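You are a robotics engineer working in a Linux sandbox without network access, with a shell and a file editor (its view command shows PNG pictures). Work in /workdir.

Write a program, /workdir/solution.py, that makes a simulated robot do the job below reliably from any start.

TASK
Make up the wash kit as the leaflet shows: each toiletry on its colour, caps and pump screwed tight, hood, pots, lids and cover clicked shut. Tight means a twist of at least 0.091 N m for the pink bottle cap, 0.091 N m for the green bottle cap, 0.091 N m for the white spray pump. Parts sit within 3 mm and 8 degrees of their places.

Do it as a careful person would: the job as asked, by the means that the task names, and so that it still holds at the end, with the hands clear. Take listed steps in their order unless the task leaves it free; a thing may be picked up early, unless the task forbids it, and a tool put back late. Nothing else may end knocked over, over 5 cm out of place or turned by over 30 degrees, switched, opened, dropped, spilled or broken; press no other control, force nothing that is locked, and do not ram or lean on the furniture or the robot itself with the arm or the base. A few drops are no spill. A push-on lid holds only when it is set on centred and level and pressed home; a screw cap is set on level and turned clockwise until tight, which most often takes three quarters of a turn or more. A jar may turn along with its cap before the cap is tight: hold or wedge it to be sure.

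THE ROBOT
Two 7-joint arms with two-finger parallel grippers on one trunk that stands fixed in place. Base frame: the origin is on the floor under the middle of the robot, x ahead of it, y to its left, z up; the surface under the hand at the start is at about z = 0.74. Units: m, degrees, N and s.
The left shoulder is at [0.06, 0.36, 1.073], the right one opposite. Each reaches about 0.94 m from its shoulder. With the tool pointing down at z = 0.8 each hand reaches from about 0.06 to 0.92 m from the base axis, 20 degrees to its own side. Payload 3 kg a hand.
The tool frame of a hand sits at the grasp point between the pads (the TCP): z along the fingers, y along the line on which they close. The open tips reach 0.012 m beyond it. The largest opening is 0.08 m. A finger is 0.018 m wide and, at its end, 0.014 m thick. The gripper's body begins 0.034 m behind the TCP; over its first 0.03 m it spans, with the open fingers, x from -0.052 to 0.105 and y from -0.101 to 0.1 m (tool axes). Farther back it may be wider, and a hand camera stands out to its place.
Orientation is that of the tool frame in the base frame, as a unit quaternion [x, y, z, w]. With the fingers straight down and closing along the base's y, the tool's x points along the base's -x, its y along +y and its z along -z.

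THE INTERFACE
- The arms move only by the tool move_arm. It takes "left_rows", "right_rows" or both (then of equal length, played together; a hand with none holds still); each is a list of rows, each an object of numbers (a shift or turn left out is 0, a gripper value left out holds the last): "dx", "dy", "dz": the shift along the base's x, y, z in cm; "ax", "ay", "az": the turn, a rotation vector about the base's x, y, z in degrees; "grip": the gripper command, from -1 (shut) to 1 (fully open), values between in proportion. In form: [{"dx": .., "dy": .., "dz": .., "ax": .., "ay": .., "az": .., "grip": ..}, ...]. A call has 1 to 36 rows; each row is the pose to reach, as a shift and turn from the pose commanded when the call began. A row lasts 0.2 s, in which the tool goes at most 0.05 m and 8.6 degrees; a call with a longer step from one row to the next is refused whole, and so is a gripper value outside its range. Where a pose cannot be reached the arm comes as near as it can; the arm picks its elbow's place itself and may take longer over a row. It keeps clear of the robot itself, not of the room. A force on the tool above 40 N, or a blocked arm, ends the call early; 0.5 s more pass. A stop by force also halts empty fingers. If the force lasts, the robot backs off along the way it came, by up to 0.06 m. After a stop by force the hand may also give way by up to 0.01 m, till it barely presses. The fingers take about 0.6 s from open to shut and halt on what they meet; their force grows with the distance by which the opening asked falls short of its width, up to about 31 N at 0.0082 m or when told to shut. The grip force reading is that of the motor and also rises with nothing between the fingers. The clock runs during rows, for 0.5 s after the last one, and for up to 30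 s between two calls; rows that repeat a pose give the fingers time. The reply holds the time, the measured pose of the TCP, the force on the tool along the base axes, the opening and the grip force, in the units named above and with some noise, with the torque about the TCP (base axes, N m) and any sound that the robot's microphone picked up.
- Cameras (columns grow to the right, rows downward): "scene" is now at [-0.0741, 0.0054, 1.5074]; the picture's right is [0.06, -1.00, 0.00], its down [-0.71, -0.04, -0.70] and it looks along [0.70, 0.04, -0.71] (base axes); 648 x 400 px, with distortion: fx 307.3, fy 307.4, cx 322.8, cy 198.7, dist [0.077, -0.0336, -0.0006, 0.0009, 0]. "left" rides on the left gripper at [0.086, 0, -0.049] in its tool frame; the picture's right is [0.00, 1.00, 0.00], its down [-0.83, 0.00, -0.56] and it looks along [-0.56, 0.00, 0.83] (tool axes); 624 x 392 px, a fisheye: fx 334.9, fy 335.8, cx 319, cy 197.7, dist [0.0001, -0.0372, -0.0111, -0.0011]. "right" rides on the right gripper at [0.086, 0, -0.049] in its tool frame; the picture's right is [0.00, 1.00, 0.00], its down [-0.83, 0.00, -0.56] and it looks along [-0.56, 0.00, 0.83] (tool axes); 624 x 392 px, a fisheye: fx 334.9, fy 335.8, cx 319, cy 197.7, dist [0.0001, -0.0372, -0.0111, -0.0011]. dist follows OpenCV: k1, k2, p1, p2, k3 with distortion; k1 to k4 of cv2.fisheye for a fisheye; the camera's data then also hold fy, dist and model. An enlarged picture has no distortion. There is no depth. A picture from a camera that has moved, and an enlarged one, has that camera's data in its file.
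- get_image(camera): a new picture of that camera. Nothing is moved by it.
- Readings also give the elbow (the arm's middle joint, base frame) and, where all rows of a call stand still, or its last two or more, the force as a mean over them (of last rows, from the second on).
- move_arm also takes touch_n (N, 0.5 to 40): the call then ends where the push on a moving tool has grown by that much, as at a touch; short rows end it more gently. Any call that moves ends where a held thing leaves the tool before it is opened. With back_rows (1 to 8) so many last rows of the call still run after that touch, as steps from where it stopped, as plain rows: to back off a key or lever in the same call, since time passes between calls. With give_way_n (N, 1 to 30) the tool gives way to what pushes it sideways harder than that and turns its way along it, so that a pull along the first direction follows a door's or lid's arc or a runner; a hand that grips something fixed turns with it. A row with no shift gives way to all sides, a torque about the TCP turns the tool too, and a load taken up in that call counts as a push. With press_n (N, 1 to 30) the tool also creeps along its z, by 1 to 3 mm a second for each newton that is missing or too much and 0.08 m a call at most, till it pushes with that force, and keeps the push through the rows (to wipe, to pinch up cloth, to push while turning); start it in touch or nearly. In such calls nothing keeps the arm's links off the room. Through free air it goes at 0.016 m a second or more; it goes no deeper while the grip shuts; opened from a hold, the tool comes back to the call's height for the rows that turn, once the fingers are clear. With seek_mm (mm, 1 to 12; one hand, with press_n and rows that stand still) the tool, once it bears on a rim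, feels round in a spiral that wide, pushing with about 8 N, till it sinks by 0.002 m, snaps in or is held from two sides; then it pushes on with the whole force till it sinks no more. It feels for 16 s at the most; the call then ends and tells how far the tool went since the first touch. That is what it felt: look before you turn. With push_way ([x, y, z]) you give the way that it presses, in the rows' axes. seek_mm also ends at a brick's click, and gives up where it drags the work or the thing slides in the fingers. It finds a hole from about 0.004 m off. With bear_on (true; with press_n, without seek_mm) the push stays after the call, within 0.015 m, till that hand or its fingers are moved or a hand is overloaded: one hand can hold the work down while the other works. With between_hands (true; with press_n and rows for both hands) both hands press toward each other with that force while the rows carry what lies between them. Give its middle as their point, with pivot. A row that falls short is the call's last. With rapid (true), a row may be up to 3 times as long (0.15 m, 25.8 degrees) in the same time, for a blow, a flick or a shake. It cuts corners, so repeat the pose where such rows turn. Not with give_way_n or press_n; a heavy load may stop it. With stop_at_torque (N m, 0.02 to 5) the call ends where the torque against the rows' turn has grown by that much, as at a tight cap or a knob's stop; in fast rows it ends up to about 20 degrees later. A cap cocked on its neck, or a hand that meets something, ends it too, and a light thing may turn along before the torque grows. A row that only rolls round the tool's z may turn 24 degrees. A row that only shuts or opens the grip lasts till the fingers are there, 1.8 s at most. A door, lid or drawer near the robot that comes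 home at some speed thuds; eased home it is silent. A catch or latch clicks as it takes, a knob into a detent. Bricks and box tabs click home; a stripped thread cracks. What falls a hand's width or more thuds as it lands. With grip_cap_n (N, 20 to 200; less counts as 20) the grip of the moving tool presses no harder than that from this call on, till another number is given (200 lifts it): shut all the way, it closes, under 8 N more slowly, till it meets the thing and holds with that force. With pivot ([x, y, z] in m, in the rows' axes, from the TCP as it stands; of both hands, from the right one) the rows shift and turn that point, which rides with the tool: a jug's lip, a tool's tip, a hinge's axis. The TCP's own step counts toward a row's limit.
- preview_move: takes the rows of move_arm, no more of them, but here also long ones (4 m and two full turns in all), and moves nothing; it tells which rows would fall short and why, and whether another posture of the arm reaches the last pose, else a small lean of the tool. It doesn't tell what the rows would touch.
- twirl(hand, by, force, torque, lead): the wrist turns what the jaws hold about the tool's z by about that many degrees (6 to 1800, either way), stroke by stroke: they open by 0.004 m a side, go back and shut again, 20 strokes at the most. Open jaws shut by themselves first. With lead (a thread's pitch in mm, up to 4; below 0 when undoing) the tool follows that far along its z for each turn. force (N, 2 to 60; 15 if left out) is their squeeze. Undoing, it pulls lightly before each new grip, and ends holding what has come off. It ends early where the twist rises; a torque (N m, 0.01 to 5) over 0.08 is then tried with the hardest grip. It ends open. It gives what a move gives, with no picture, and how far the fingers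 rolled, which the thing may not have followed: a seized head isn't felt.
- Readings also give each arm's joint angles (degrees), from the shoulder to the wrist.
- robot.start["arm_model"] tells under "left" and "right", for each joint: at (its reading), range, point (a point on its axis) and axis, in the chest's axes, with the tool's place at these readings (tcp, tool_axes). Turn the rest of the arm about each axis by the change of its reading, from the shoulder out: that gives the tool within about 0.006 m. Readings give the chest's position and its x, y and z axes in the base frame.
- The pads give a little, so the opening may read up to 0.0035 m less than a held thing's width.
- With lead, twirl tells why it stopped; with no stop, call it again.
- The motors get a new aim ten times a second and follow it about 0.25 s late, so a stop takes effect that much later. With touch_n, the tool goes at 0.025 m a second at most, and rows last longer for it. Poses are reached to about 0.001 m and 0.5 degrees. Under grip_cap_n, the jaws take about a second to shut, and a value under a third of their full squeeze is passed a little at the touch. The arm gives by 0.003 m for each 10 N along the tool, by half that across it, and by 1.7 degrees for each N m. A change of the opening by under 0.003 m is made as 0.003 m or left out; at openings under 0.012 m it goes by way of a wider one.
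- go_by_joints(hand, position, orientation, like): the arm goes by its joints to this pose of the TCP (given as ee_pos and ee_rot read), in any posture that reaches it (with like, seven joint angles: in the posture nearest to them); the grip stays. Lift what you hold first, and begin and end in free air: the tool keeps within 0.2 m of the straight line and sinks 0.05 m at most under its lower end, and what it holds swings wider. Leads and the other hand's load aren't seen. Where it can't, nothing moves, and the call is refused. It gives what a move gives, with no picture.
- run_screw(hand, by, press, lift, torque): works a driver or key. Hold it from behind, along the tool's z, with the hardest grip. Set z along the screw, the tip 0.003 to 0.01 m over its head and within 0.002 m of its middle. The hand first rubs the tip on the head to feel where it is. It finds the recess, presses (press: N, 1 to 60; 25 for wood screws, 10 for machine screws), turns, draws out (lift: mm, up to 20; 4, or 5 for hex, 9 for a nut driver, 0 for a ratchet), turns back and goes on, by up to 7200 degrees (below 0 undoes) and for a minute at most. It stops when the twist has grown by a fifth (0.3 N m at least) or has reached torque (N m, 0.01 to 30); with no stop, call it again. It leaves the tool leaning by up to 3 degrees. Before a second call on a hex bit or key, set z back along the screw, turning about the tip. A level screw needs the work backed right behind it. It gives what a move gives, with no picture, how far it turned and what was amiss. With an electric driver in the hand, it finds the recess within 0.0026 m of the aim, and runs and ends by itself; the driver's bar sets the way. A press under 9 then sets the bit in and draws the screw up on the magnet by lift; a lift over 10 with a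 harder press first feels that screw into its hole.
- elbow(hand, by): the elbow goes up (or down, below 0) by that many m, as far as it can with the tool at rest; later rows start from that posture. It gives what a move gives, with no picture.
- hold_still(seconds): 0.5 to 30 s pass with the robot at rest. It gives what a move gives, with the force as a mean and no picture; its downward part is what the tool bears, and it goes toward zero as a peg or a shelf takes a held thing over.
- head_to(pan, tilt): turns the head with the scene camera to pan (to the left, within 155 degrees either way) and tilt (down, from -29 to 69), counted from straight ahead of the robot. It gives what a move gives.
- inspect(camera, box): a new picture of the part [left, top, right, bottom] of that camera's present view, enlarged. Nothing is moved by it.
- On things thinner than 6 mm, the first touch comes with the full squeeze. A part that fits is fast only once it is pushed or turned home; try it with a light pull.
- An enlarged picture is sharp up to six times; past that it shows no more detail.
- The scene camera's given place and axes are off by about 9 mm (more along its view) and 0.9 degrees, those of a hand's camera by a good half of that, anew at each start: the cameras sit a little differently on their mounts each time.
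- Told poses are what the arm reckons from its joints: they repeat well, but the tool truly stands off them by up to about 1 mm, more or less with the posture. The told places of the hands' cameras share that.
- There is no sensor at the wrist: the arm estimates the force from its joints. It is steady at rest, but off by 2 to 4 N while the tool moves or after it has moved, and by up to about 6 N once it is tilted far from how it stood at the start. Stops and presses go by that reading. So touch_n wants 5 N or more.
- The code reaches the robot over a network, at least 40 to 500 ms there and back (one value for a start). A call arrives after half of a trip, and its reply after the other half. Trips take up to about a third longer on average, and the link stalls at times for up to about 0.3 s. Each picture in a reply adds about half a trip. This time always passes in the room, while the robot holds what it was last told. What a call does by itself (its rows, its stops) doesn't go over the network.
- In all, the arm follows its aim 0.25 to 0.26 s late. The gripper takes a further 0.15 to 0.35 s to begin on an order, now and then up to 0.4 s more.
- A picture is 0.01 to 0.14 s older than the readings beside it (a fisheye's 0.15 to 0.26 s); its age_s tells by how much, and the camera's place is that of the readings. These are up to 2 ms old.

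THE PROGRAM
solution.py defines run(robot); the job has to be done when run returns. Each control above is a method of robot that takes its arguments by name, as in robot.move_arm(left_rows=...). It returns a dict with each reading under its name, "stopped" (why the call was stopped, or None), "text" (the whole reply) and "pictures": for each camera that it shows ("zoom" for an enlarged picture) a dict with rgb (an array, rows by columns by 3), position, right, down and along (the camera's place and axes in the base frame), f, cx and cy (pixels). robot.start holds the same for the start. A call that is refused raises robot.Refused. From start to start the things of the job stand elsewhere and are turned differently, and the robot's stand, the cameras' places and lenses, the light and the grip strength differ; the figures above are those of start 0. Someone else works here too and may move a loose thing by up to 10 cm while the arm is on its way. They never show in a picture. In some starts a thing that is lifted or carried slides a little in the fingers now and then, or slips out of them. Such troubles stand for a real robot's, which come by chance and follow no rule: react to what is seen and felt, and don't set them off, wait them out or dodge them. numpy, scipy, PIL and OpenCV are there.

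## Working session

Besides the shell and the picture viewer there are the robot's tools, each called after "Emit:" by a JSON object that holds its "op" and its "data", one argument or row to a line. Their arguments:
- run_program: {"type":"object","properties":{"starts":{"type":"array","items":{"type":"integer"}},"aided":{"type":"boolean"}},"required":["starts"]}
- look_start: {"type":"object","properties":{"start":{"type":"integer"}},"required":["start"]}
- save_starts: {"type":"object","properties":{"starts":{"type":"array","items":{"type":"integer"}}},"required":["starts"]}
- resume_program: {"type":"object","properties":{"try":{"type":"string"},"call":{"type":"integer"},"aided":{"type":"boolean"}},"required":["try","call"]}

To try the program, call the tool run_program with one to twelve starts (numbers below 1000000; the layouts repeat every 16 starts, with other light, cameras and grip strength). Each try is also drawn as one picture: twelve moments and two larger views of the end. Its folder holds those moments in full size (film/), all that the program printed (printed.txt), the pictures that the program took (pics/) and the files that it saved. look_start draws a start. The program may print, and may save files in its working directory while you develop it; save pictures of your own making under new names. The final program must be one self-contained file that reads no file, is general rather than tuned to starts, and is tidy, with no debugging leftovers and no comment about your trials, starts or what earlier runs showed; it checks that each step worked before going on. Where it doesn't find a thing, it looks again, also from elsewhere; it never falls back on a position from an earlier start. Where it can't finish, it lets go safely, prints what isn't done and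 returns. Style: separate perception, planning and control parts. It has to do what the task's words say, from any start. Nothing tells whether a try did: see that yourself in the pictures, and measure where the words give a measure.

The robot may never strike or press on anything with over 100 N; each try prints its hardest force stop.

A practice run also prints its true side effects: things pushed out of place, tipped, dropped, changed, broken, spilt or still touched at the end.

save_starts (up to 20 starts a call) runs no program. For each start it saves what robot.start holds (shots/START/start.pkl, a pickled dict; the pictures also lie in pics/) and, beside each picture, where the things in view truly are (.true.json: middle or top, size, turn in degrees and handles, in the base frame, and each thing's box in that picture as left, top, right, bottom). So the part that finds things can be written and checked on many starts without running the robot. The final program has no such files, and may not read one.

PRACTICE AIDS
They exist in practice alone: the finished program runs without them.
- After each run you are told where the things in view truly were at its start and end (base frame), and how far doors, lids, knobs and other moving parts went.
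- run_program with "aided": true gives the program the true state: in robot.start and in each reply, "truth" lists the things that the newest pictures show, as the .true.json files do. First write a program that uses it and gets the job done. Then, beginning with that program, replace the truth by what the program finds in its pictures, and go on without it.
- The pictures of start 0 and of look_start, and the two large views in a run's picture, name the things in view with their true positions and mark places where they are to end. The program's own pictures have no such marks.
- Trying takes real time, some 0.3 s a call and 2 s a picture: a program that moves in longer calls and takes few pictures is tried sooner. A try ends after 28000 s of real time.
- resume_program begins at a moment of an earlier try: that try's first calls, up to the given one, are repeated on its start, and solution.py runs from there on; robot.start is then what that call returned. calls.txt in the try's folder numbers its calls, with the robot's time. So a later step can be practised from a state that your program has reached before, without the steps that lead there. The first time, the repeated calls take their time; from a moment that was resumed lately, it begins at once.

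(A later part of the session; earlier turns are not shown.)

```bash
cd /workdir; sed -n 400,720p src/3_planning.py
```

```text
def plan_laying(reach, obstacles, shape, pose, spots, seats):
    """Ways to move a fallen thing, as it lies, to one of some spots from which it can be righted at one of some seats."""
    tilt, grasps = min(FALLS[shape].tilts, key=lambda tilt: abs(tilt - tilt_of(pose))), fallen_grasps(reach, obstacles, shape, pose)
    for spot, yaw in itertools.product(spots if grasps else [], (90, 135, 45, 180, -90, 0)):
        frame, near = upright(*spot[:3, 3], yaw * reach.sign), obstacles.near(spot[:3, 3], 330)
        goals = [(way, frame @ resting(shape, turn("zy", (flip - side, tilt)))) for _, side, way in grasps[:150] for flip in (0, 180)]
        ways = cheapest([(k / 30 + 4 * tilt_of(DOWN @ (goal @ way.grasp)[:3, :3]) / 45, (way, goal)) for k, (way, goal) in enumerate(goals)
                         if (goal @ way.grasp)[2, 2] < -0.5],
                        lambda option: taking_cost(reach, near, option[1] @ option[0].grasp, option[0].hold.width + option[0].hold.release))
        for _, (way, goal) in ways:
            if ((offset(goal, pose) > 25 or goal[:3, 2] @ pose[:3, 2] < 0.95) and Obstacles(near.points, -np.inf).gap(goal, shape.box) > 8
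                    and reach.passes(pose @ way.grasp, goal @ way.grasp) and plan_righting(reach, obstacles, shape, goal, seats)):
                yield way, goal


def pinched(points):
    """The middle and width of what the fingers would close on, of points in the tool's frame; None if it would slip out."""
    inside, around = (points[(abs(points[:, 0]) < FINGER_HALF + more) & (points[:, 2] < TIP + more)] for more in (-1.2, 0.8))
    if not len(inside) or np.ptp(around[:, 1]) > min(np.ptp(inside[:, 1]) + 0.4, 62):
        return None
    low, high = inside[:, 1].min(), inside[:, 1].max()
    first, second = (inside[abs(inside[:, 1] - side) < 0.5][:, ::2] for side in (low, high))
    apart = np.maximum(first.min(axis=0), second.min(axis=0)) - np.minimum(first.max(axis=0), second.max(axis=0))
    return ((low + high) / 2, high - low) if apart.max() < 0.2 * (high - low) else None


def plan_lifting(reach, obstacles, shape, pose, spots):
    """Ways to pinch whatever stands out of a thing that is hemmed in, and to lay it down at one of some spots."""
    def cost(way):
        tool = pose @ way.grasp
        if box_gaps(apply(inverse(way.grasp), shape.points[::5]), BODY).min() < 1.5:
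            return np.inf
        return taking_cost(reach, near, tool, way.hold.width + way.hold.play)

    points, middle = apply(pose, surface(shape.pieces + shape.others, 1.3)), apply(pose, shape.middle)
    near, options = obstacles.near(middle, 330), []
    square = [np.degrees(np.arctan2(y, x)) + k for x, y, z in pose[:3, :3].T if abs(z) < 0.9 for k in range(0, 360, 90)]
    shifts = [along for along in (0, 8, -8, 18, -18, 30, -30, 50, -50) if abs(along) < shape.radius]
    for heading, along in itertools.product(square + list(range(0, 360, 15)), shifts):
        way = turn("z", heading)[:, 0]
        strip = points[abs((points - middle) @ way - along) < 24]
        top = strip[abs((strip - middle) @ way - along) < 6, 2].max(initial=0)
        for pitch, depth in itertools.product((0, 15, -15, 30, -30), (2.3, 3, 4.5, 7, 11, 16, 22)):
            tool = fingertips_at(np.r_[(middle + along * way)[:2], top - depth], heading, pitch)
            pinch = pinched(apply(inverse(tool), strip))
            for play in (12, 5) if pinch and pinch[1] > FALLS[shape].narrowest else ():
                hold = Hold(pinch[1], (), play=play, squeeze=4.5, grope=GROPE * (depth < 5))
                options.append((20 / depth + abs(pitch) / 15 + abs(along) / 15 + 12 / play, Transfer(hold, inverse(pose) @ tool @ upright(y=pinch[0]), (0, 0))))
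    lean = resting(shape, pose[:3, :3])
    for (_, way), spot in itertools.product(cheapest(options, cost, 6), spots):
        place = upright(*spot[:2, 3], obstacles.table)
        way.hold.drop = max(0, 2 - Obstacles(np.zeros((0, 3)), obstacles.table).hand_gap(place @ lean @ way.grasp @ upright(z=TIP - FINGER[0, 5]), 0))
        room, spin = best_spin(reach, obstacles.near(place[:3, 3], 330), raised(place, way.hold.drop), 0, lean @ way.grasp,
                               way.hold.width + way.hold.release, pose @ way.grasp)
        goal = place @ upright(yaw=spin) @ lean
        if room < np.inf and offset(goal, pose) > 25 and Obstacles(obstacles.points, -np.inf).gap(goal, shape.box) > 8:
            yield way, goal


def edge_grasps(reach, obstacles, shape, pose):
    """Ways, each after its cost, to pinch a divider that lies flat by its edges, towards one end."""
    obstacles, half_length = obstacles.near(pose[:3, 3], 380), shape.box[0, 1]
    for face, end, inset, heading, pitch, play in itertools.product((90, -90), (1, -1), (10, 20, 28), (0, 180), (0, 12, -12), (14, 6)):
        grasp = make_pose((end * (half_length - inset), 0, shape.middle[2]), turn("x", face)) @ fingertips_at(np.array([0, 0, -1.6]), heading, pitch)
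        if (pose @ grasp)[2, 2] < -0.5:
            cost = taking_cost(reach, obstacles, raised(pose @ grasp, 2), shape.height + play) + abs(pitch) / 4 + (14 - play) / 3
            if cost < np.inf:
                yield cost, Transfer(Hold(shape.height, (), play=play, squeeze=8, release=16, grope=GROPE), grasp, (0, 0))


def plan_handover(giver, taker, obstacles, shape, pose):
    """Ways for one hand to pinch a flat divider and to hold it out so that the other can take it by its faces:
    (the giver's transfer, the pose in which the hands meet, the taker's transfer), best first."""
    def cost(option):
        pinch, _, way = option
        hand = Obstacles(apply(pinch.grasp, np.vstack([BODY_POINTS, finger_points(shape.height + 16, 5)])), -np.inf)
        return room_cost(hand.hand_gap(way.grasp, way.hold.width + way.hold.play, APPROACH, 14), 14, 6)

    takes = [(abs(pitch) / 15 + abs(x) / 25, Transfer(HOLDS[shape][0], fingertips_at(np.array([x, 0, 8]), heading, pitch), (0, 0)))
             for x, heading, pitch in itertools.product((0, 25, -25, 40, -40), (0, 180), (0, 15, -15))]
    options = []
    for (least, pinch), yaw, lean in itertools.product(edge_grasps(giver, obstacles, shape, pose), (0, 20, -20, 180, 160, 200), (45, -45)):
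        meeting = upright(*MEETING, yaw) @ make_pose(rotation=turn("x", lean))
        if meeting[1, 2] * taker.sign > 0 and (meeting @ pinch.grasp)[2, 2] < -0.5:
            least += giver.cost(meeting @ pinch.grasp) + abs(wrap(yaw, 180)) / 40
            options += [(least + more + taker.cost(meeting @ way.grasp), (pinch, meeting, way)) for more, way in takes
                        if way.grasp[0, 3] * pinch.grasp[0, 3] <= 0]
    return [option for _, option in cheapest(options, cost, 12)]


def setting_down(reach, obstacles, spots, way, like):
    """The poses, at some spots, in which a divider that is held can be stood on the table."""
    for spot in spots:
        cost, spin = best_spin(reach, obstacles.near(spot[:3, 3], 330), spot, 180, way.grasp, way.hold.width + way.hold.play, like)
        if cost < 8:
            yield spot @ upright(yaw=spin)


def way_in(shape, goal, entry):
    """The poses through which a thing goes down to a seat. A divider enters one end first, and is leaned on that end."""
    if shape not in DIVIDERS or not entry:
        return [raised(goal, entry + 3)]
    steps = ((-1.7, -5, -16), (-1.7, 5, -6), (0.7, 5.5, -5), (1, 6.5, 6.5), (0.3, 9, 9))
    return [goal @ twist((shift, 0, entry - (first + last) / 2, 0, np.degrees((first - last) / 2 / shape.box[0, 1]), 0))
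            for shift, first, last in steps]


def plan_push(reach, obstacles, top, opening):
    """The tool's poses, best first, at which its fingertips bear on a point."""
    options = []
    for heading, pitch in itertools.product(range(0, 360, 15), (0, 15, -15, 25, -25, 35, -35, 45, -45)):
        axes = attitude(heading, pitch)
        tool = make_pose(top - axes @ (FINGER_HALF * np.sign(pitch), 0, TIP), axes)
        options.append((reach.cost(tool) + abs(pitch) / 15 + abs(wrap(heading - reach.bearing(top))) / 200, tool))
    obstacles = obstacles.near(top, 330)
    return [tool for _, tool in cheapest(options, lambda tool: room_cost(obstacles.hand_gap(tool, opening, (-3, 12, 25, 40, 60))), 8)]


BEARINGS = np.array([np.cos(np.radians(np.arange(0, 360, 2))), np.sin(np.radians(np.arange(0, 360, 2)))])
TABLE_TOP = (rectangle(0, 200, 590, (730, 0))[:, :2] @ BEARINGS).max(axis=0)
HAND_ROOM = 80.0


def footprint(shape, *poses):
    """How far a thing, swept through poses, reaches along each bearing."""
    return np.max([(apply(pose, shape.points)[:, :2] @ BEARINGS).max(axis=0) for pose in poses], axis=0)


def floor_gap(first, second):
    """The distance between footprints; below 0 where they overlap."""
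    return (-first - np.roll(second, BEARINGS.shape[1] // 2, axis=-1)).max(axis=-1)


def free_spots(reach, shape, pose, footprints, most=10):
    """Poses on the table, well apart, at which a thing stands clear of all others; those that are near and roomy come first."""
    grid = np.array(list(itertools.product(range(550, 860, 10), reach.sign * np.arange(-160, 560, 10))), float)
    shifts, stretch = grid - pose[:2, 3], np.maximum(np.linalg.norm(grid - reach.shoulder[:2], axis=1) - 700, 0)
    prints = footprint(shape, pose) + shifts @ BEARINGS
    gaps = np.min([floor_gap(prints, other) for other in footprints], axis=0) * ((prints - TABLE_TOP).max(axis=1) < 0)
    costs = np.linalg.norm(shifts, axis=1) - 3 * np.minimum(gaps, 80) + 4 * stretch
    chosen = []
    for k in np.argsort(costs):
        if len(chosen) < most and gaps[k] > 12 and stretch[k] < 90 and all(np.linalg.norm(shifts[k] - other) > 35 for other in chosen):
            chosen.append(shifts[k])
    return [upright(*shift) @ pose for shift in chosen]


def plan_drawing(reach, obstacles, shape, pose, footprints):
    """Ways to draw a thing out into the open with the fingertips on its top: the tool's first and last pose, best first."""
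    points, own = apply(pose, shape.points), footprint(shape, pose)
    waist = apply(pose, (0, 0, 61) if shape is PUMP else shape.middle)
    top = points[np.argmax(points[:, 2] - 0.5 * np.linalg.norm(points[:, :2] - waist[:2], axis=1))]
    tools = plan_push(reach, obstacles, top, 0)
    for spot in free_spots(reach, shape, pose, footprints, 40):
        shift = upright(*(spot - pose)[:2, 3] * 60 / max(offset(spot, pose), 60))
        swept = footprint(shape, pose, shift @ pose)
        if offset(spot, pose) > 25 and all(floor_gap(swept, other) > min(floor_gap(own, other), 5) - 2 for other in footprints):
            for tool in tools:
                if min(obstacles.hand_gap(way, 0) for way in reach.between(tool, shift @ tool, (0.3, 0.6, 1))) > 1:
                    yield tool, shift @ tool


def rack_goal(reach, rack, leaflet):
    """Where the rack has to be drawn for the long divider, its farthest, to be in reach and clear of the leaflet."""
    for pull in range(0, 150, 5):
        goal = rack @ upright(y=-pull)
        tool = goal @ fingertips_at(apply(BOARDS["rack"]["long divider"], (0, 0, 8)), 0, 0)
        if reach.posture(tool)[0] < 706 and leaflet.hand_gap(tool, 20) > 7:
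            break
    return goal


def case_goal(reaches, case, fixed, loose, reserved):
    """A pose near the case's own at which both hands reach all of it, with few things in the way."""
    def strain(pose):
        spans = [reach.posture(fingertips_at(apply(pose, (*CELLS[cell], 70)), 0, 0))[0]
                 for reach, cell in zip(reaches, ("blue", "pink"))]
        return sum(12 * ramp(span, 675, 715) ** 2 + 100 * (span > 708) for span in spans) + (wrap(yaw_of(pose) + 90) / 15) ** 2

    def hindrance(pose):
        swept = footprint(CASE, case, pose)
        if min(floor_gap(footprint(CASE, pose), other) for other in fixed + [reserved]) < 12:
            return np.inf
        return (sum(np.inf for other in fixed if floor_gap(swept, other) < 3)
                + sum(2 for other in loose if floor_gap(swept, other) < 8))

    options = [(strain(case) - 2, case)]
    for x, y, yaw in itertools.product(range(630, 720, 10), range(-45, 46, 15), range(-104, -75, 7)):
        pose = upright(x, y, case[2, 3], yaw)
        options.append((strain(pose) + offset(pose, case) / 60 + abs(wrap(yaw - yaw_of(case))) / 40, pose))
    best = cheapest(options, hindrance)
    return best[0][1] if best else case


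def levelled(shape, pose):
    """The pose of a lying thing, rolled about its length so that two of its sides are level, if that is a small change."""
    if shape in DIVIDERS:
        roll = wrap(np.degrees(np.arctan2(pose[2, 2], pose[2, 1])), 180)
        return pose @ twist((*shape.middle, roll, 0, 0)) @ upright(*-shape.middle) if abs(roll) < 9 else pose
    roll = wrap(np.degrees(np.arctan2(pose[2, 1], pose[2, 0])), 90)
    return pose @ upright(yaw=roll) if abs(pose[2, 2]) < 0.99 and (abs(roll) < 14 or not shape.period) else pose


FALLEN = "fallen"  # the base of a part that lies anyhow


class World:
    """Where the things are, and which sits on which."""

    def __init__(self):
        self.poses, self.bases, self.scenery = {}, {}, np.zeros((0, 3))

    def is_packed(self, name):
        return name in FITTINGS and self.bases.get(name) == FITTINGS[name].base

    def has_fallen(self, name):
        return self.bases.get(name) == FALLEN

    def is_lying(self, name):
        return self.has_fallen(name) and tilt_of(self.poses[name]) > (25 if SHAPES[name] in DIVIDERS else 12)

    def loose(self):
        """The parts that stand on the table by themselves."""
        return [name for name in FITTINGS if not self.bases.get(name)]

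    def free_standing(self):
        """The things that can be moved by themselves; a board shows by a part on it."""
        return ["case", *self.loose(), *(part for board in BOARDS for part in self.riders(board)[-1:])]

    def foot(self, name):
        """The lowest part of the stack that a part belongs to."""
        return self.foot(self.bases[name]) if self.bases.get(name) in FITTINGS else name

    def riders(self, name):
        return [rider for part, base in self.bases.items() if base == name for rider in (part, *self.riders(part))]

    def stack(self, name):
        return [self.foot(name), *self.riders(self.foot(name))]

    def put(self, name, pose):
        """Moves a thing, with all that is fixed to it or sits on it. The soap does not turn its holder with it."""
        if name == "soap" and self.is_packed(name):
            pose = upright(*pose[:3, 3], yaw_of(self.poses[name]))
        change = pose @ inverse(self.poses.setdefault(name, pose))
        for part in self.stack(name):
            self.poses[part] = righted(change @ self.poses[part])

    def height(self, name):
        """How far above the table a thing stands."""
        if self.is_packed(name):
            return self.height(self.bases[name]) + FITTINGS[name].seat[2, 3]
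        return BOARDS[self.bases[name]][name][2, 3] if self.bases.get(name) in BOARDS else 0.0

    def standing(self, name, table):
        pose = self.poses[name]
        return upright(*pose[:2, 3], table + self.height(name), yaw_of(pose))

    def seat(self, name):
        """Where a part belongs, as its base stands now."""
        base = FITTINGS[name].base
        yaw = yaw_of(self.poses[base if SHAPES[base].period else "case"])
        if base != "case" and SHAPES[base].period:
            yaw = yaw_of(self.poses["case"]) + wrap(yaw - yaw_of(self.poses["case"]), SHAPES[base].period)
        return upright(*self.poses[base][:3, 3], yaw) @ FITTINGS[name].seat

    def aim(self, name):
        """Where a part is let down. The soap lid has to pass its cell's rim too, so it goes halfway to that cell's middle."""
        seat = self.seat(name)
        if name != "soap lid":
            return seat
        cell = self.seat("soap holder")
        return upright(*(seat + cell)[:2, 3] / 2, seat[2, 3], yaw_of(seat + cell))

    def is_seat(self, name, pose):
        """Whether a part that is seen in a pose is in its place, if not yet fastened."""
        fitting, shape = FITTINGS[name], SHAPES[name]
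        if tilt_of(pose) > 12 or fitting.base != "case" and not self.is_packed(fitting.base):
            return False
        error = inverse(self.seat(name)) @ pose
        if shape in DIVIDERS:
            return abs(apply(error, np.outer(shape.box[0, :2], (1, 0, 0)))[:, 1:]).max() < 2.8
        askew = wrap(yaw_of(error), shape.period) if shape.period and shape is not TUBE else 0
        return np.linalg.norm(error[:2, 3]) < 6 and abs(askew) < 12 and error[2, 3] < fitting.rest + 6

    def is_askew_on_seat(self, name):
        middle = upright(*SHAPES[name].middle)
        return tilt_of(self.poses[name]) < 45 and distance(self.poses[name] @ middle, self.seat(name) @ middle) < 22

    def place_of(self, name, pose, table):
        """The pose and base that go with a part that is seen after a fall."""
        fitting, shape = FITTINGS[name], SHAPES[name]
        if self.is_seat(name, pose):
            return (righted(pose) if fitting.base == "case" and not fitting.rest else self.seat(name)), fitting.base
        if tilt_of(pose) < 6 and pose[2, 3] - table < 2.5:
            return righted(pose, shape.middle[2]) @ upright(yaw=180 * (shape is TUBE and yaw_of(pose) > 0)), None
        return levelled(shape, pose), FALLEN

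    def gap_to_case(self, name):
        return floor_gap(footprint(SHAPES[name], self.poses[name]), footprint(CASE, self.poses["case"]))

    def is_taken(self, name, pose):
        """Whether most of a part, in a pose, would lie within another one or along the cover's rim."""
        points = apply(pose, SHAPES[name].points)
        return any(np.median(box_gaps(apply(inverse(self.poses[other]), points), SHAPES[other].box)) < (8 if other == "cover" else 2)
                   for other in FITTINGS if other in self.poses and other != name)

    def cloud(self, *without):
        return np.vstack([self.scenery] + [apply(pose, SHAPES[name].points) for name, pose in self.poses.items() if name not in without])

    def footprints(self, *without):
        return {name: footprint(SHAPES[name], pose) for name, pose in self.poses.items() if name not in without}
```

```bash
cd /workdir; sed -n 1,440p src/4_control.py
```

```text
# ======================================================================================
# Control
# ======================================================================================

DEAD_BAND = np.array([0.65, 0.65, 0.65, 0.3, 0.3, 0.3])
GIVE, DRIFT = 0.62, 0.11  # mm for each newton of downward push: upward, and away from the shoulder


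@dataclass
class Grasp:
    """What a hand holds. taken, pose: the thing in the tool's frame, at first and now; source: where it stood."""
    name: str
    hold: Hold
    source: np.ndarray
    width: float
    taken: np.ndarray
    pose: np.ndarray
    first_look: np.ndarray = None


class Arm:
    """One arm with its gripper and camera. centre: where along the tool's y the fingers truly meet."""

    def __init__(self, robot, side):
        self.robot, self.side = robot, side
        self.reach = Reach(1 if side == "left" else -1)
        self.grasp, self.clicked = None, False
        self.read(robot.start)
        self.camera = Camera(robot.start["pictures"][side], self.pose)
        self.aim, self.table, self.centres, self.first_joints = self.pose, NOMINAL_TABLE, [], self.joints

    @property
    def centre(self):
        return float(np.median(self.centres or [0]))

    @property
    def is_contorted(self):
        """Whether the shoulder has gone over into its mirrored posture, in which the elbow tends to hang low."""
        return abs(self.joints[[0, 2]]).max() > 90

    def centred(self, grasp):
        return grasp @ upright(y=-self.centre)

    def ask(self, control, **arguments):
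        try:
            return getattr(self.robot, control)(**arguments)
        except self.robot.Refused as refusal:
            raise Trouble(f"the robot refused: {refusal}") from refusal

    def read(self, reply):
        def value(name):
            return np.array(reply[f"{self.side}_{name}"], float)

        self.pose = make_pose(1000 * value("ee_pos"), Rotation.from_quat(value("ee_rot")).as_matrix())
        self.width, self.squeeze = 1000 * float(value("gripper_width")), float(value("gripper_force"))
        self.force, self.joints, self.reply, self.stopped = value("wrist_force"), value("joint angles"), reply, reply["stopped"]
        self.clicked |= any(sound in reply["text"] for sound in ("click", "snap"))

    def reckon(self, aim):
        """Keeps track of the commanded pose, which the arm follows within a dead band."""
        gap = 0.9 * np.clip(np.r_[(aim - self.pose)[:3, 3], turn_between(self.pose, aim)], -DEAD_BAND, DEAD_BAND)
        self.aim = make_pose(self.pose[:3, 3] + gap[:3], twist(gap)[:3, :3] @ self.pose[:3, :3])

    def rows(self, poses):
        """Poses as shifts and turns from the commanded one. A turn counts on past half a circle."""
        rows, last = [], np.zeros(3)
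        for pose in poses:
            turned = turn_between(self.aim, pose)
            last = turned * (1 - 360 / np.linalg.norm(turned)) if np.linalg.norm(turned - last) > 180 else turned
            rows.append(dict(zip(("dx", "dy", "dz", "ax", "ay", "az"), map(float, (*(pose - self.aim)[:3, 3] / 10, *last)))))
        return rows

    def play(self, poses, opening=None, wait=0, **options):
        rows = self.rows(poses)
        if opening is not None:
            rows[wait]["grip"] = float(np.clip(opening / 40 - 1, -1, 1))
        self.read(self.ask("move_arm", **{f"{self.side}_rows": rows}, **options))
        self.reckon(poses[-1])
        if any("out of reach" in key for key in self.reply):
            raise Trouble(f"the {self.side} hand fell short")
        if self.grasp and opening is None and "left the tool" in str(self.stopped):
            raise Missing(self.grasp.name)

    def can_reach(self, *tools):
        """Asks the arm whether it can come down to poses, one after the other."""
        corners = [raised(tool, lift) for tool in tools for lift in (80, 0, 80)]
        poses = [pose for start, end in zip([self.aim] + corners, corners)
                 for pose in self.reach.between(start, end, np.linspace(0, 1, 2 + int(self.reach.sweep(start, end)[1] / 60))[1:])]
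        reply = self.ask("preview_move", **{f"{self.side}_rows": self.rows(poses)})
        return not any("fall short" in key for key in reply)

    def move(self, *corners, speed=200.0, opening=None):
        """Goes through poses in eased lines, in free air; a list of poses is a curve. The fingers move from the first pose on."""
        poses, wait, start = [], None, self.aim
        for corner in corners:
            line = [start] + (corner if isinstance(corner, list) else [corner])
            poses, start = poses + self.reach.paced(line, speed) + line[-1:] * bool(self.grasp), line[-1]
            wait = len(poses) if wait is None else wait
        poses.append(start)
        for first in range(0, len(poses), 36):
            self.play(poses[first:first + 36], opening if first <= wait < first + 36 else None, wait - first)
            if self.stopped:
                raise Trouble(f"the {self.side} hand was stopped: {self.stopped}")

    def unwind(self):
        """Comes back to the posture of the start, if it can, with the tool where it is."""
        with suppress(Trouble):
            self.read(self.ask("go_by_joints", hand=self.side, position=list(self.reply[f"{self.side}_ee_pos"]),
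                               orientation=list(self.reply[f"{self.side}_ee_rot"]), like=self.first_joints.tolist()))
            self.aim = self.pose
            note("  unwound", self.side, self.joints, self.stopped)

    def settle(self, pose, within=0.35, aside=3.0):
        """Comes up to a pose afresh until the dead band leaves the tool close to it."""
        for attempt in range(5):
            if offset(self.pose, pose) < within:
                break
            self.play([upright(*aside * turn("z", 45 + 90 * attempt)[:2, 0], 3) @ pose, pose, pose])

    def feel(self, *corners, speed=12.0, force=6.0):
        """Goes slowly through poses, or until it touches. Tells whether it touched."""
        poses = []
        for start, end in zip((self.aim,) + corners, corners):
            count = int(np.clip(np.ceil(distance(start, end) / speed * 5), 2, 36 // len(corners)))
            poses += self.reach.between(start, end, np.linspace(0, 1, count + 1)[1:])
        self.play(poses, touch_n=force)
        return bool(self.stopped)

    def grip(self, opening):
        self.play([self.aim], opening)

    def bear(self, poses, force, **options):
        """Goes through poses, whatever their height, while it pushes down."""
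        inward = -DRIFT * force * turn("z", self.reach.bearing(self.pose[:3, 3]))[:2, 0]
        poses = [upright(*inward, self.aim[2, 3] - pose[2, 3]) @ pose for pose in poses]
        self.play(poses, press_n=force, push_way=[0, 0, -1], **options)
        if not self.stopped:
            self.aim = raised(poses[-1], self.pose[2, 3] - GIVE * self.force[2] - poses[-1][2, 3])

    def ease(self, pose):
        """Takes the push off again."""
        self.bear([pose] * 6, 4)
        self.play([raised(pose, self.pose[2, 3] - pose[2, 3])])

    def look(self, points):
        """An enlarged picture that holds the points."""
        reply = self.ask("inspect", camera=self.side, box=self.camera.box_round(self.pose, points))
        return View(reply["pictures"]["zoom"], self.camera)

    def in_view(self):
        """Points on what the hand itself brings into its camera's view."""
        held = [apply(self.grasp.pose, SHAPES[self.grasp.name].points)] if self.grasp else []
        return apply(self.pose, np.vstack([finger_points(self.width)] + held))


class Crew:
    """The two arms, which take turns over the table."""

    def __init__(self, robot, world):
        self.arms = self.left, self.right = Arm(robot, "left"), Arm(robot, "right")
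        self.world, self.busy = world, self.left

    def obstacles(self, arm, *without):
        return Obstacles(self.world.cloud(*without), arm.table)

    def use(self, arm):
        """Makes way for an arm by parking the other."""
        if self.busy is not arm or arm.is_contorted and not arm.grasp:
            self.park(self.busy)
        self.busy = arm
        return arm

    def arm_for(self, y):
        return self.use(self.left if y > 0 else self.right)

    def park(self, arm):
        rest = make_pose((470, 420 * arm.reach.sign, 1000), DOWN)
        if distance(arm.aim, rest) > 5:
            self.fly(arm, rest)
        if arm.is_contorted:
            arm.unwind()

    def travel(self, arm, goal, opening=None, doubt=0.0):
        """Moves a hand round all that is known. doubt: how much lower than it seems its load may hang."""
        if arm.grasp:
            load = apply(upright(z=doubt) @ arm.grasp.pose, SHAPES[arm.grasp.name].points)
            arm.move(*plan_carry(arm.reach, self.obstacles(arm, arm.grasp.name), arm.aim, goal, arm.width, load), speed=120)
        else:
            arm.move(*plan_way(arm.reach, self.obstacles(arm), arm.aim, goal, max(arm.width, opening or 0)), opening=opening)

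    def fly(self, arm, goal):
        """Moves to a high pose, above all that may stand on the table."""
        height = max(arm.aim[2, 3], goal[2, 3])
        arm.move(raised(arm.aim, height - arm.aim[2, 3]), raised(goal, height - goal[2, 3]), goal)


SEARCH_ORDER = ("cover", "pink bottle", "green bottle", "blue bottle", "rack", "stand", "tube", "orange pot", "purple pot",
                "pot lid", "soap holder", "soap lid", "soap", "pink cap", "green cap", "hood")
OVERVIEWS = ((950, 280, 0, 38), (810, 290, 0, 30), (640, 370, 0, 25), (620, 130, 0, 25), (730, 0, -20, 34))  # x, y, heading, slant
FURTHER_VIEWS = ((760, 110, -70, 25), (590, 130, 70, 20), (600, 420, -70, 20), (780, 400, 50, 28))
CALIBRATION = ((70, 40, 260, 0), (20, 48, 290, 0), (0, 34, 340, 130), (0, 34, 340, -130),  # swing, slant, span, aside
               (-40, 25, 240, 0), (-85, 42, 270, 0), (-130, 25, 250, 0), (-175, 10, 260, 0))
SURE = 0.55
GRIPPED, SLIDING, STILL = (1, 1, 0.25, 0.1, 0.5, 0.3), (0.15, 0.3, 4, 0.2, 2, 0.5), (0.02,) * 6


def surroundings(points, margin):
    """The corners of an upright prism that holds the points with a margin."""
    low, high = points.min(axis=0), points.max(axis=0)
    around = np.vstack([points[:, :2] + margin * way for way in BEARINGS.T[::15]])
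    around = cv2.convexHull(around.astype(np.float32))[:, 0]
    return np.vstack([np.c_[around, np.full(len(around), z)] for z in (low[2], high[2] + margin / 2)])


class Lookout:
    """Takes the hands' cameras to where they see things, and keeps the world up to date."""

    def __init__(self, crew):
        self.crew, self.world = crew, crew.world

    def overview(self, arm, x, y, heading, slant, half_width=150):
        patch = rectangle(arm.table + 20, 150, half_width, (x, y))
        self.crew.fly(arm, plan_look(arm.reach, Obstacles(np.zeros((0, 3)), arm.table + 115), patch, heading, slant, 380))
        return arm.look(patch)

    def calibration_views(self, arm, case):
        high = Obstacles(np.zeros((0, 3)), arm.table + 115)
        corners, views = apply(case, CASE.corners), []
        for swing, slant, span, aside in CALIBRATION:
            heading = arm.reach.bearing(case[:3, 3]) + swing * arm.reach.sign
            self.crew.fly(arm, plan_look(arm.reach, high, corners + aside * attitude(heading)[:, 1], heading, slant, span))
            views.append(arm.look(surroundings(corners, 18)))
        return views

    def calibrate(self, arm, views, slack):
        """Calibrates an arm's camera on views of the case. Gives the case's pose if the views agree on it."""
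        for first in (True, False):
            sightings = [(view, detect_case(view, arm.table, 15 if first else 1)) for view in views]
            sightings = [(view, s) for view, s in sightings if s and s.support > 0.75]
            if len(sightings) < 5:
                return None
            case = calibrate(arm.camera, sightings, arm.table, slack)
            note("calibrated", arm.side, len(sightings), case, max(offset(s.pose, case) for _, s in sightings), arm.camera.mount_error[:3, 3], arm.camera.focus)
            if max(offset(s.pose, case) for _, s in sightings) > (40 if first else 4):
                return None
            arm.table = case[2, 3]
        return case

    def first_views(self, arm):
        """Views of an arm's half of the table and, after them, views all round the case that calibrate its camera."""
        sign = self.crew.use(arm).reach.sign
        for spots in (OVERVIEWS, OVERVIEWS + FURTHER_VIEWS, FURTHER_VIEWS + OVERVIEWS):
            wide = [self.overview(arm, x, y * sign, heading * sign, slant) for x, y, heading, slant in spots]
            seen = next(filter(None, (detect_case(view, arm.table, 15) for view in wide[::-1])), None)
            close = self.calibration_views(arm, seen.pose) if seen else []
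            case = self.calibrate(arm, wide + close, 3)
            if case is not None:
                self.world.put("case", case)
                return wide, close
            arm.camera.mount_error, arm.camera.focus, arm.table = np.eye(4), 1.0, NOMINAL_TABLE
        raise Trouble("the case is not seen well enough")

    def on_table(self, views, name, level):
        """The ways in which views may show a part standing on the table: (sighting, poses, bases)."""
        shape, clutter, taken = SHAPES[name], self.world.cloud("cover", name), self.world.footprints(name).values()
        places = [pose for pose in candidates(views, shape, level) if all(floor_gap(footprint(shape, pose), other) > -3 for other in taken)]
        return [(s, {name: righted(s.pose)}, {name: None}) for s in (confirm(views, shape, pose, clutter) for pose in places[:6])]

    def on_board(self, views, board, level, name):
        """The ways in which views may show a board with the parts that are still on it, and with the one named."""
        known = self.world.poses.get(board)
        slots = {part: slot for part, slot in BOARDS[board].items() if self.world.bases.get(part, board) == board or part == name}
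        clutter, options = self.world.cloud("cover", board, *slots), []
        for pose in board_candidates(views, slots, level, [] if known is None else [yaw_of(known)]):
            if known is None or abs(wrap(yaw_of(pose) - yaw_of(known))) < 90 and offset(pose, known) < 130:
                sightings = {part: confirm(views, SHAPES[part], pose @ slot, clutter) for part, slot in slots.items()}
                supports = [sighting.support for sighting in sightings.values()]
                options.append((Sighting(pose, (np.mean(supports) + min(supports)) / 2),
                                {board: pose, **{part: righted(s.pose) for part, s in sightings.items()}}, dict.fromkeys(slots, board)))
        return options

    def after_fall(self, views, name, level):
        """The ways in which views may show a part that has fallen. Its own seat has the benefit of the doubt."""
        def is_free(pose):
            return world.is_seat(name, pose) or not world.is_taken(name, pose)

        world, shape, options = self.world, SHAPES[name], []
        guesses, clutter = [raised(world.seat(name), FITTINGS[name].rest), world.poses[name]], world.cloud("cover", name)
        seated = fit_shape(views, shape, guesses[0], standing(shape, 2, 0.3 + FITTINGS[name].rest), 3, clutter)
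        note("    seated", seated.support, seated.pose)
        likely = [replace(seated, support=seated.support + 0.08)] if seated.support > 0.78 and world.is_seat(name, seated.pose) else []
        for sighting in likely + detect_fallen(views, shape, level, clutter, guesses, world.poses["case"], is_free):
            pose, base = world.place_of(name, sighting.pose, level)
            options.append((sighting, {name: pose}, {name: base}))
        return options

    def adopt(self, options, least=0.6):
        """Notes the best of the ways in which a thing may show, if it is borne out, and gives its sighting."""
        options = [option for option in options if option[0].support > least]
        for option in sorted(options, key=lambda option: -option[0].merit)[:4]:
            note("    option", option[0].support, option[0].merit, option[0].pose, tilt_of(option[0].pose), list(option[2].values())[:1])
        if options:
            sighting, poses, bases = max(options, key=lambda option: option[0].merit)
            note("  identified", name := next(iter(poses)), poses[name], sighting.support, bases.get(name), name=name, pose=poses[name] @ upright(z=SHAPES[name].height / 2))
            self.world.poses |= poses
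            self.world.bases |= bases
            return sighting

    def identify(self, views, name, level):
        """Looks in views for a board, or for a part: first where such a part stands, then wherever it may have fallen."""
        board = next((board for board in BOARDS if name in (board, *BOARDS[board])), None)
        options = self.on_board(views, board, level, name) if board else []
        if name in FITTINGS and SHAPES[name] is not PUMP:
            options += self.on_table(views, name, level)
        if name in FITTINGS and name in self.world.poses and len(views) > 1:
            options += self.after_fall(views, name, level)
        return self.adopt(options)

    def examine(self, arm, name):
        """Looks closely from three sides how a part lies, and gives its sighting if it is there."""
        world, shape = self.world, SHAPES[name]
        views = [self.view_of(arm, [name], swing) for swing in (-55, 0, 55)]
        for view in views:
            note("  examine", name, view=view)
        options = self.after_fall(views, name, arm.table)
        if world.bases[name] in BOARDS or world.is_packed(name):
            kept = fit_shape(views, shape, world.standing(name, arm.table), standing(shape, 2), 3, world.cloud("cover", name))
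            note("  kept", name, kept.support, kept.pose, tilt_of(kept.pose))
            if world.is_seat(name, kept.pose) if world.is_packed(name) else tilt_of(kept.pose) < 8:
                options.append((kept, {name: righted(kept.pose, shape.middle[2])}, {}))
        return self.adopt(options, SURE)

    def identify_case(self, view, level):
        sighting = detect_case(view, level, filled=[colour for colour, name in IN_CELLS.items() if self.world.is_packed(name)])
        if sighting and sighting.support > 0.5:
            self.world.put("case", sighting.pose)
            return True

    def survey(self):
        """Finds all things, and calibrates each camera on the case and on a touch of the table."""
        wide, close = {}, {}
        for arm in self.crew.arms[::-1]:
            wide[arm], close[arm] = self.first_views(arm)
        views, level = sum(wide.values(), []), np.mean([arm.table for arm in self.crew.arms])
        self.world.scenery = leaflet_points(views, level)
        for name in [name for name in SEARCH_ORDER if not self.identify(views, name, level)]:
            self.search(name)
        for arm in self.crew.arms:
            self.touch_table(self.crew.use(arm))
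            self.calibrate(arm, wide[arm] + close[arm], 0)

    def touch_table(self, arm):
        """Feels the table's height at a bare spot. If the fingers meet something else there, it looks what has been moved."""
        for _ in range(3):
            spots = free_spots(arm.reach, SOAP, upright(640, 100 * arm.reach.sign, arm.table), self.world.footprints().values())
            tools = (tool for spot in spots for tool in plan_push(arm.reach, self.crew.obstacles(arm), spot[:3, 3] + (0, 0, 5), 0))
            tool = next(tools, None)
            if tool is None:
                return
            self.crew.travel(self.crew.use(arm), raised(tool, 115), 0)
            if not arm.feel(tool, speed=25, force=8) or arm.pose[2, 3] - tool[2, 3] < 3:
                arm.feel(raised(tool, -11), speed=8)
            level = apply(arm.pose, [(x, 0, TIP) for x in (-FINGER_HALF, FINGER_HALF)])[:, 2].min()
            note("touched", arm.side, level, arm.table, tool)
            if abs(level - arm.table) < 4:
                arm.table = level
                return
            self.look_over(arm, tool, tool)

    def search(self, name):
        """Looks for a thing round where it was last seen, then all over the table from several sides."""
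        world, last = self.world, self.world.poses.get(name)
        spots = [] if last is None else [(*last[:2, 3], heading, 22) for heading in (0, 70, -70)]
        for sign in (1, -1) if last is None or last[1, 3] > 0 else (-1, 1):
            spots += [(x, y * sign, heading * sign, slant) for x, y, heading, slant in FURTHER_VIEWS + OVERVIEWS]
        views = []
        for x, y, heading, slant in spots:
            arm = self.crew.arm_for(y or 1)
            views = [view for view in views[-2:] if view.camera is arm.camera] + [self.overview(arm, x, y, heading, slant)]
            note("  search", name, view=views[-1])
            poses, bases = dict(world.poses), dict(world.bases)
            if self.identify_case(views[-1], arm.table) if name == "case" else self.identify(views, name, arm.table):
                if last is None or name not in FITTINGS:
                    return
                found = self.examine(self.crew.arm_for(world.poses[name][1, 3]), name)
                if found and world.bases[name] not in BOARDS:
                    world.poses = poses | {name: world.poses[name]}
                if found:
                    return
                world.poses, world.bases = poses, bases
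        raise Trouble(f"the {name} is nowhere to be seen")

    def look_over(self, arm, start, end):
        """Makes sure that nothing near a way has been moved, and finds whatever has."""
        world, view = self.world, self.overview(arm, *(start + end)[:2, 3] / 2, 0, 12, offset(start, end) / 2 + 110)
        hand, moved = arm.in_view(), []
        note("  look over", view=view)
        for name in world.free_standing():
            shape, pose, clutter = SHAPES[name], world.poses[name], np.vstack([world.cloud("cover", name), hand])
            if showing([view], shape, pose, clutter, 0.9):
                note("    still", name, confirm([view], shape, pose, clutter).support)
                if confirm([view], shape, pose, clutter).support < 0.5:
                    note("  MOVED", name)
                    moved.append(name)
        for name in moved:
            self.search(name)

    def view_of(self, arm, names, swing=0.0, slant=CAMERA_SLANT):
        """A close view of things, in which the first is hidden least."""
        corners = [apply(self.world.poses[name], SHAPES[name].corners) for name in names]
        whole = np.vstack(corners)
        span = max(150, 1.1 * np.linalg.norm(np.ptp(whole, axis=0)))
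        in_case = names[0] == "case" or self.world.is_packed(names[0])
        heading = swing + (yaw_of(self.world.poses["case"]) + 90 if in_case else arm.reach.bearing(whole.mean(axis=0)))
        screens = self.crew.obstacles(arm, "case", *self.world.stack(names[0]))
        self.crew.travel(arm, plan_look(arm.reach, self.crew.obstacles(arm), whole, heading, slant, span, screens, corners[0]))
        return arm.look(surroundings(whole, 14))

    def sight(self, arm, view, name, shift=10.0, span=5.0):
        """Fits a thing near its known pose, and notes the pose if the picture bears it out."""
        shape, guess = SHAPES[name], self.world.standing(name, arm.table)
        hidden_by = [self.world.cloud("cover", *[name] * (name != "case"), *[arm.grasp.name] if arm.grasp else []), arm.in_view()]
        sighting = fit_shape([view], shape, guess, standing(shape, shift), span, np.vstack(hidden_by))
        if offset(sighting.pose, guess) > span / 2:
            sighting = fit_shape([view], shape, righted(sighting.pose, shape.middle[2]), standing(shape, shift), span, np.vstack(hidden_by))
        note("  saw", name, sighting.pose, sighting.support, "moved", (sighting.pose - guess)[:3, 3], wrap(yaw_of(sighting.pose) - yaw_of(guess)),
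             view=view, sighting=sighting, name=name, pose=sighting.pose)
        if sighting.support > SURE:
            self.world.put(name, righted(sighting.pose, shape.middle[2]))
        return sighting

    def measure(self, arm, *names):
        """Finds the exact poses of things that stand together, from close by."""
        if self.world.has_fallen(names[0]):
            self.check_fallen(arm, names[0])
            return self.view_of(arm, names)
        for swing in (0, 60, -60):
            view = self.view_of(arm, names, swing)
            lost = [name for name in names[::-1] if self.sight(arm, view, name).support <= SURE]
            if not lost:
```

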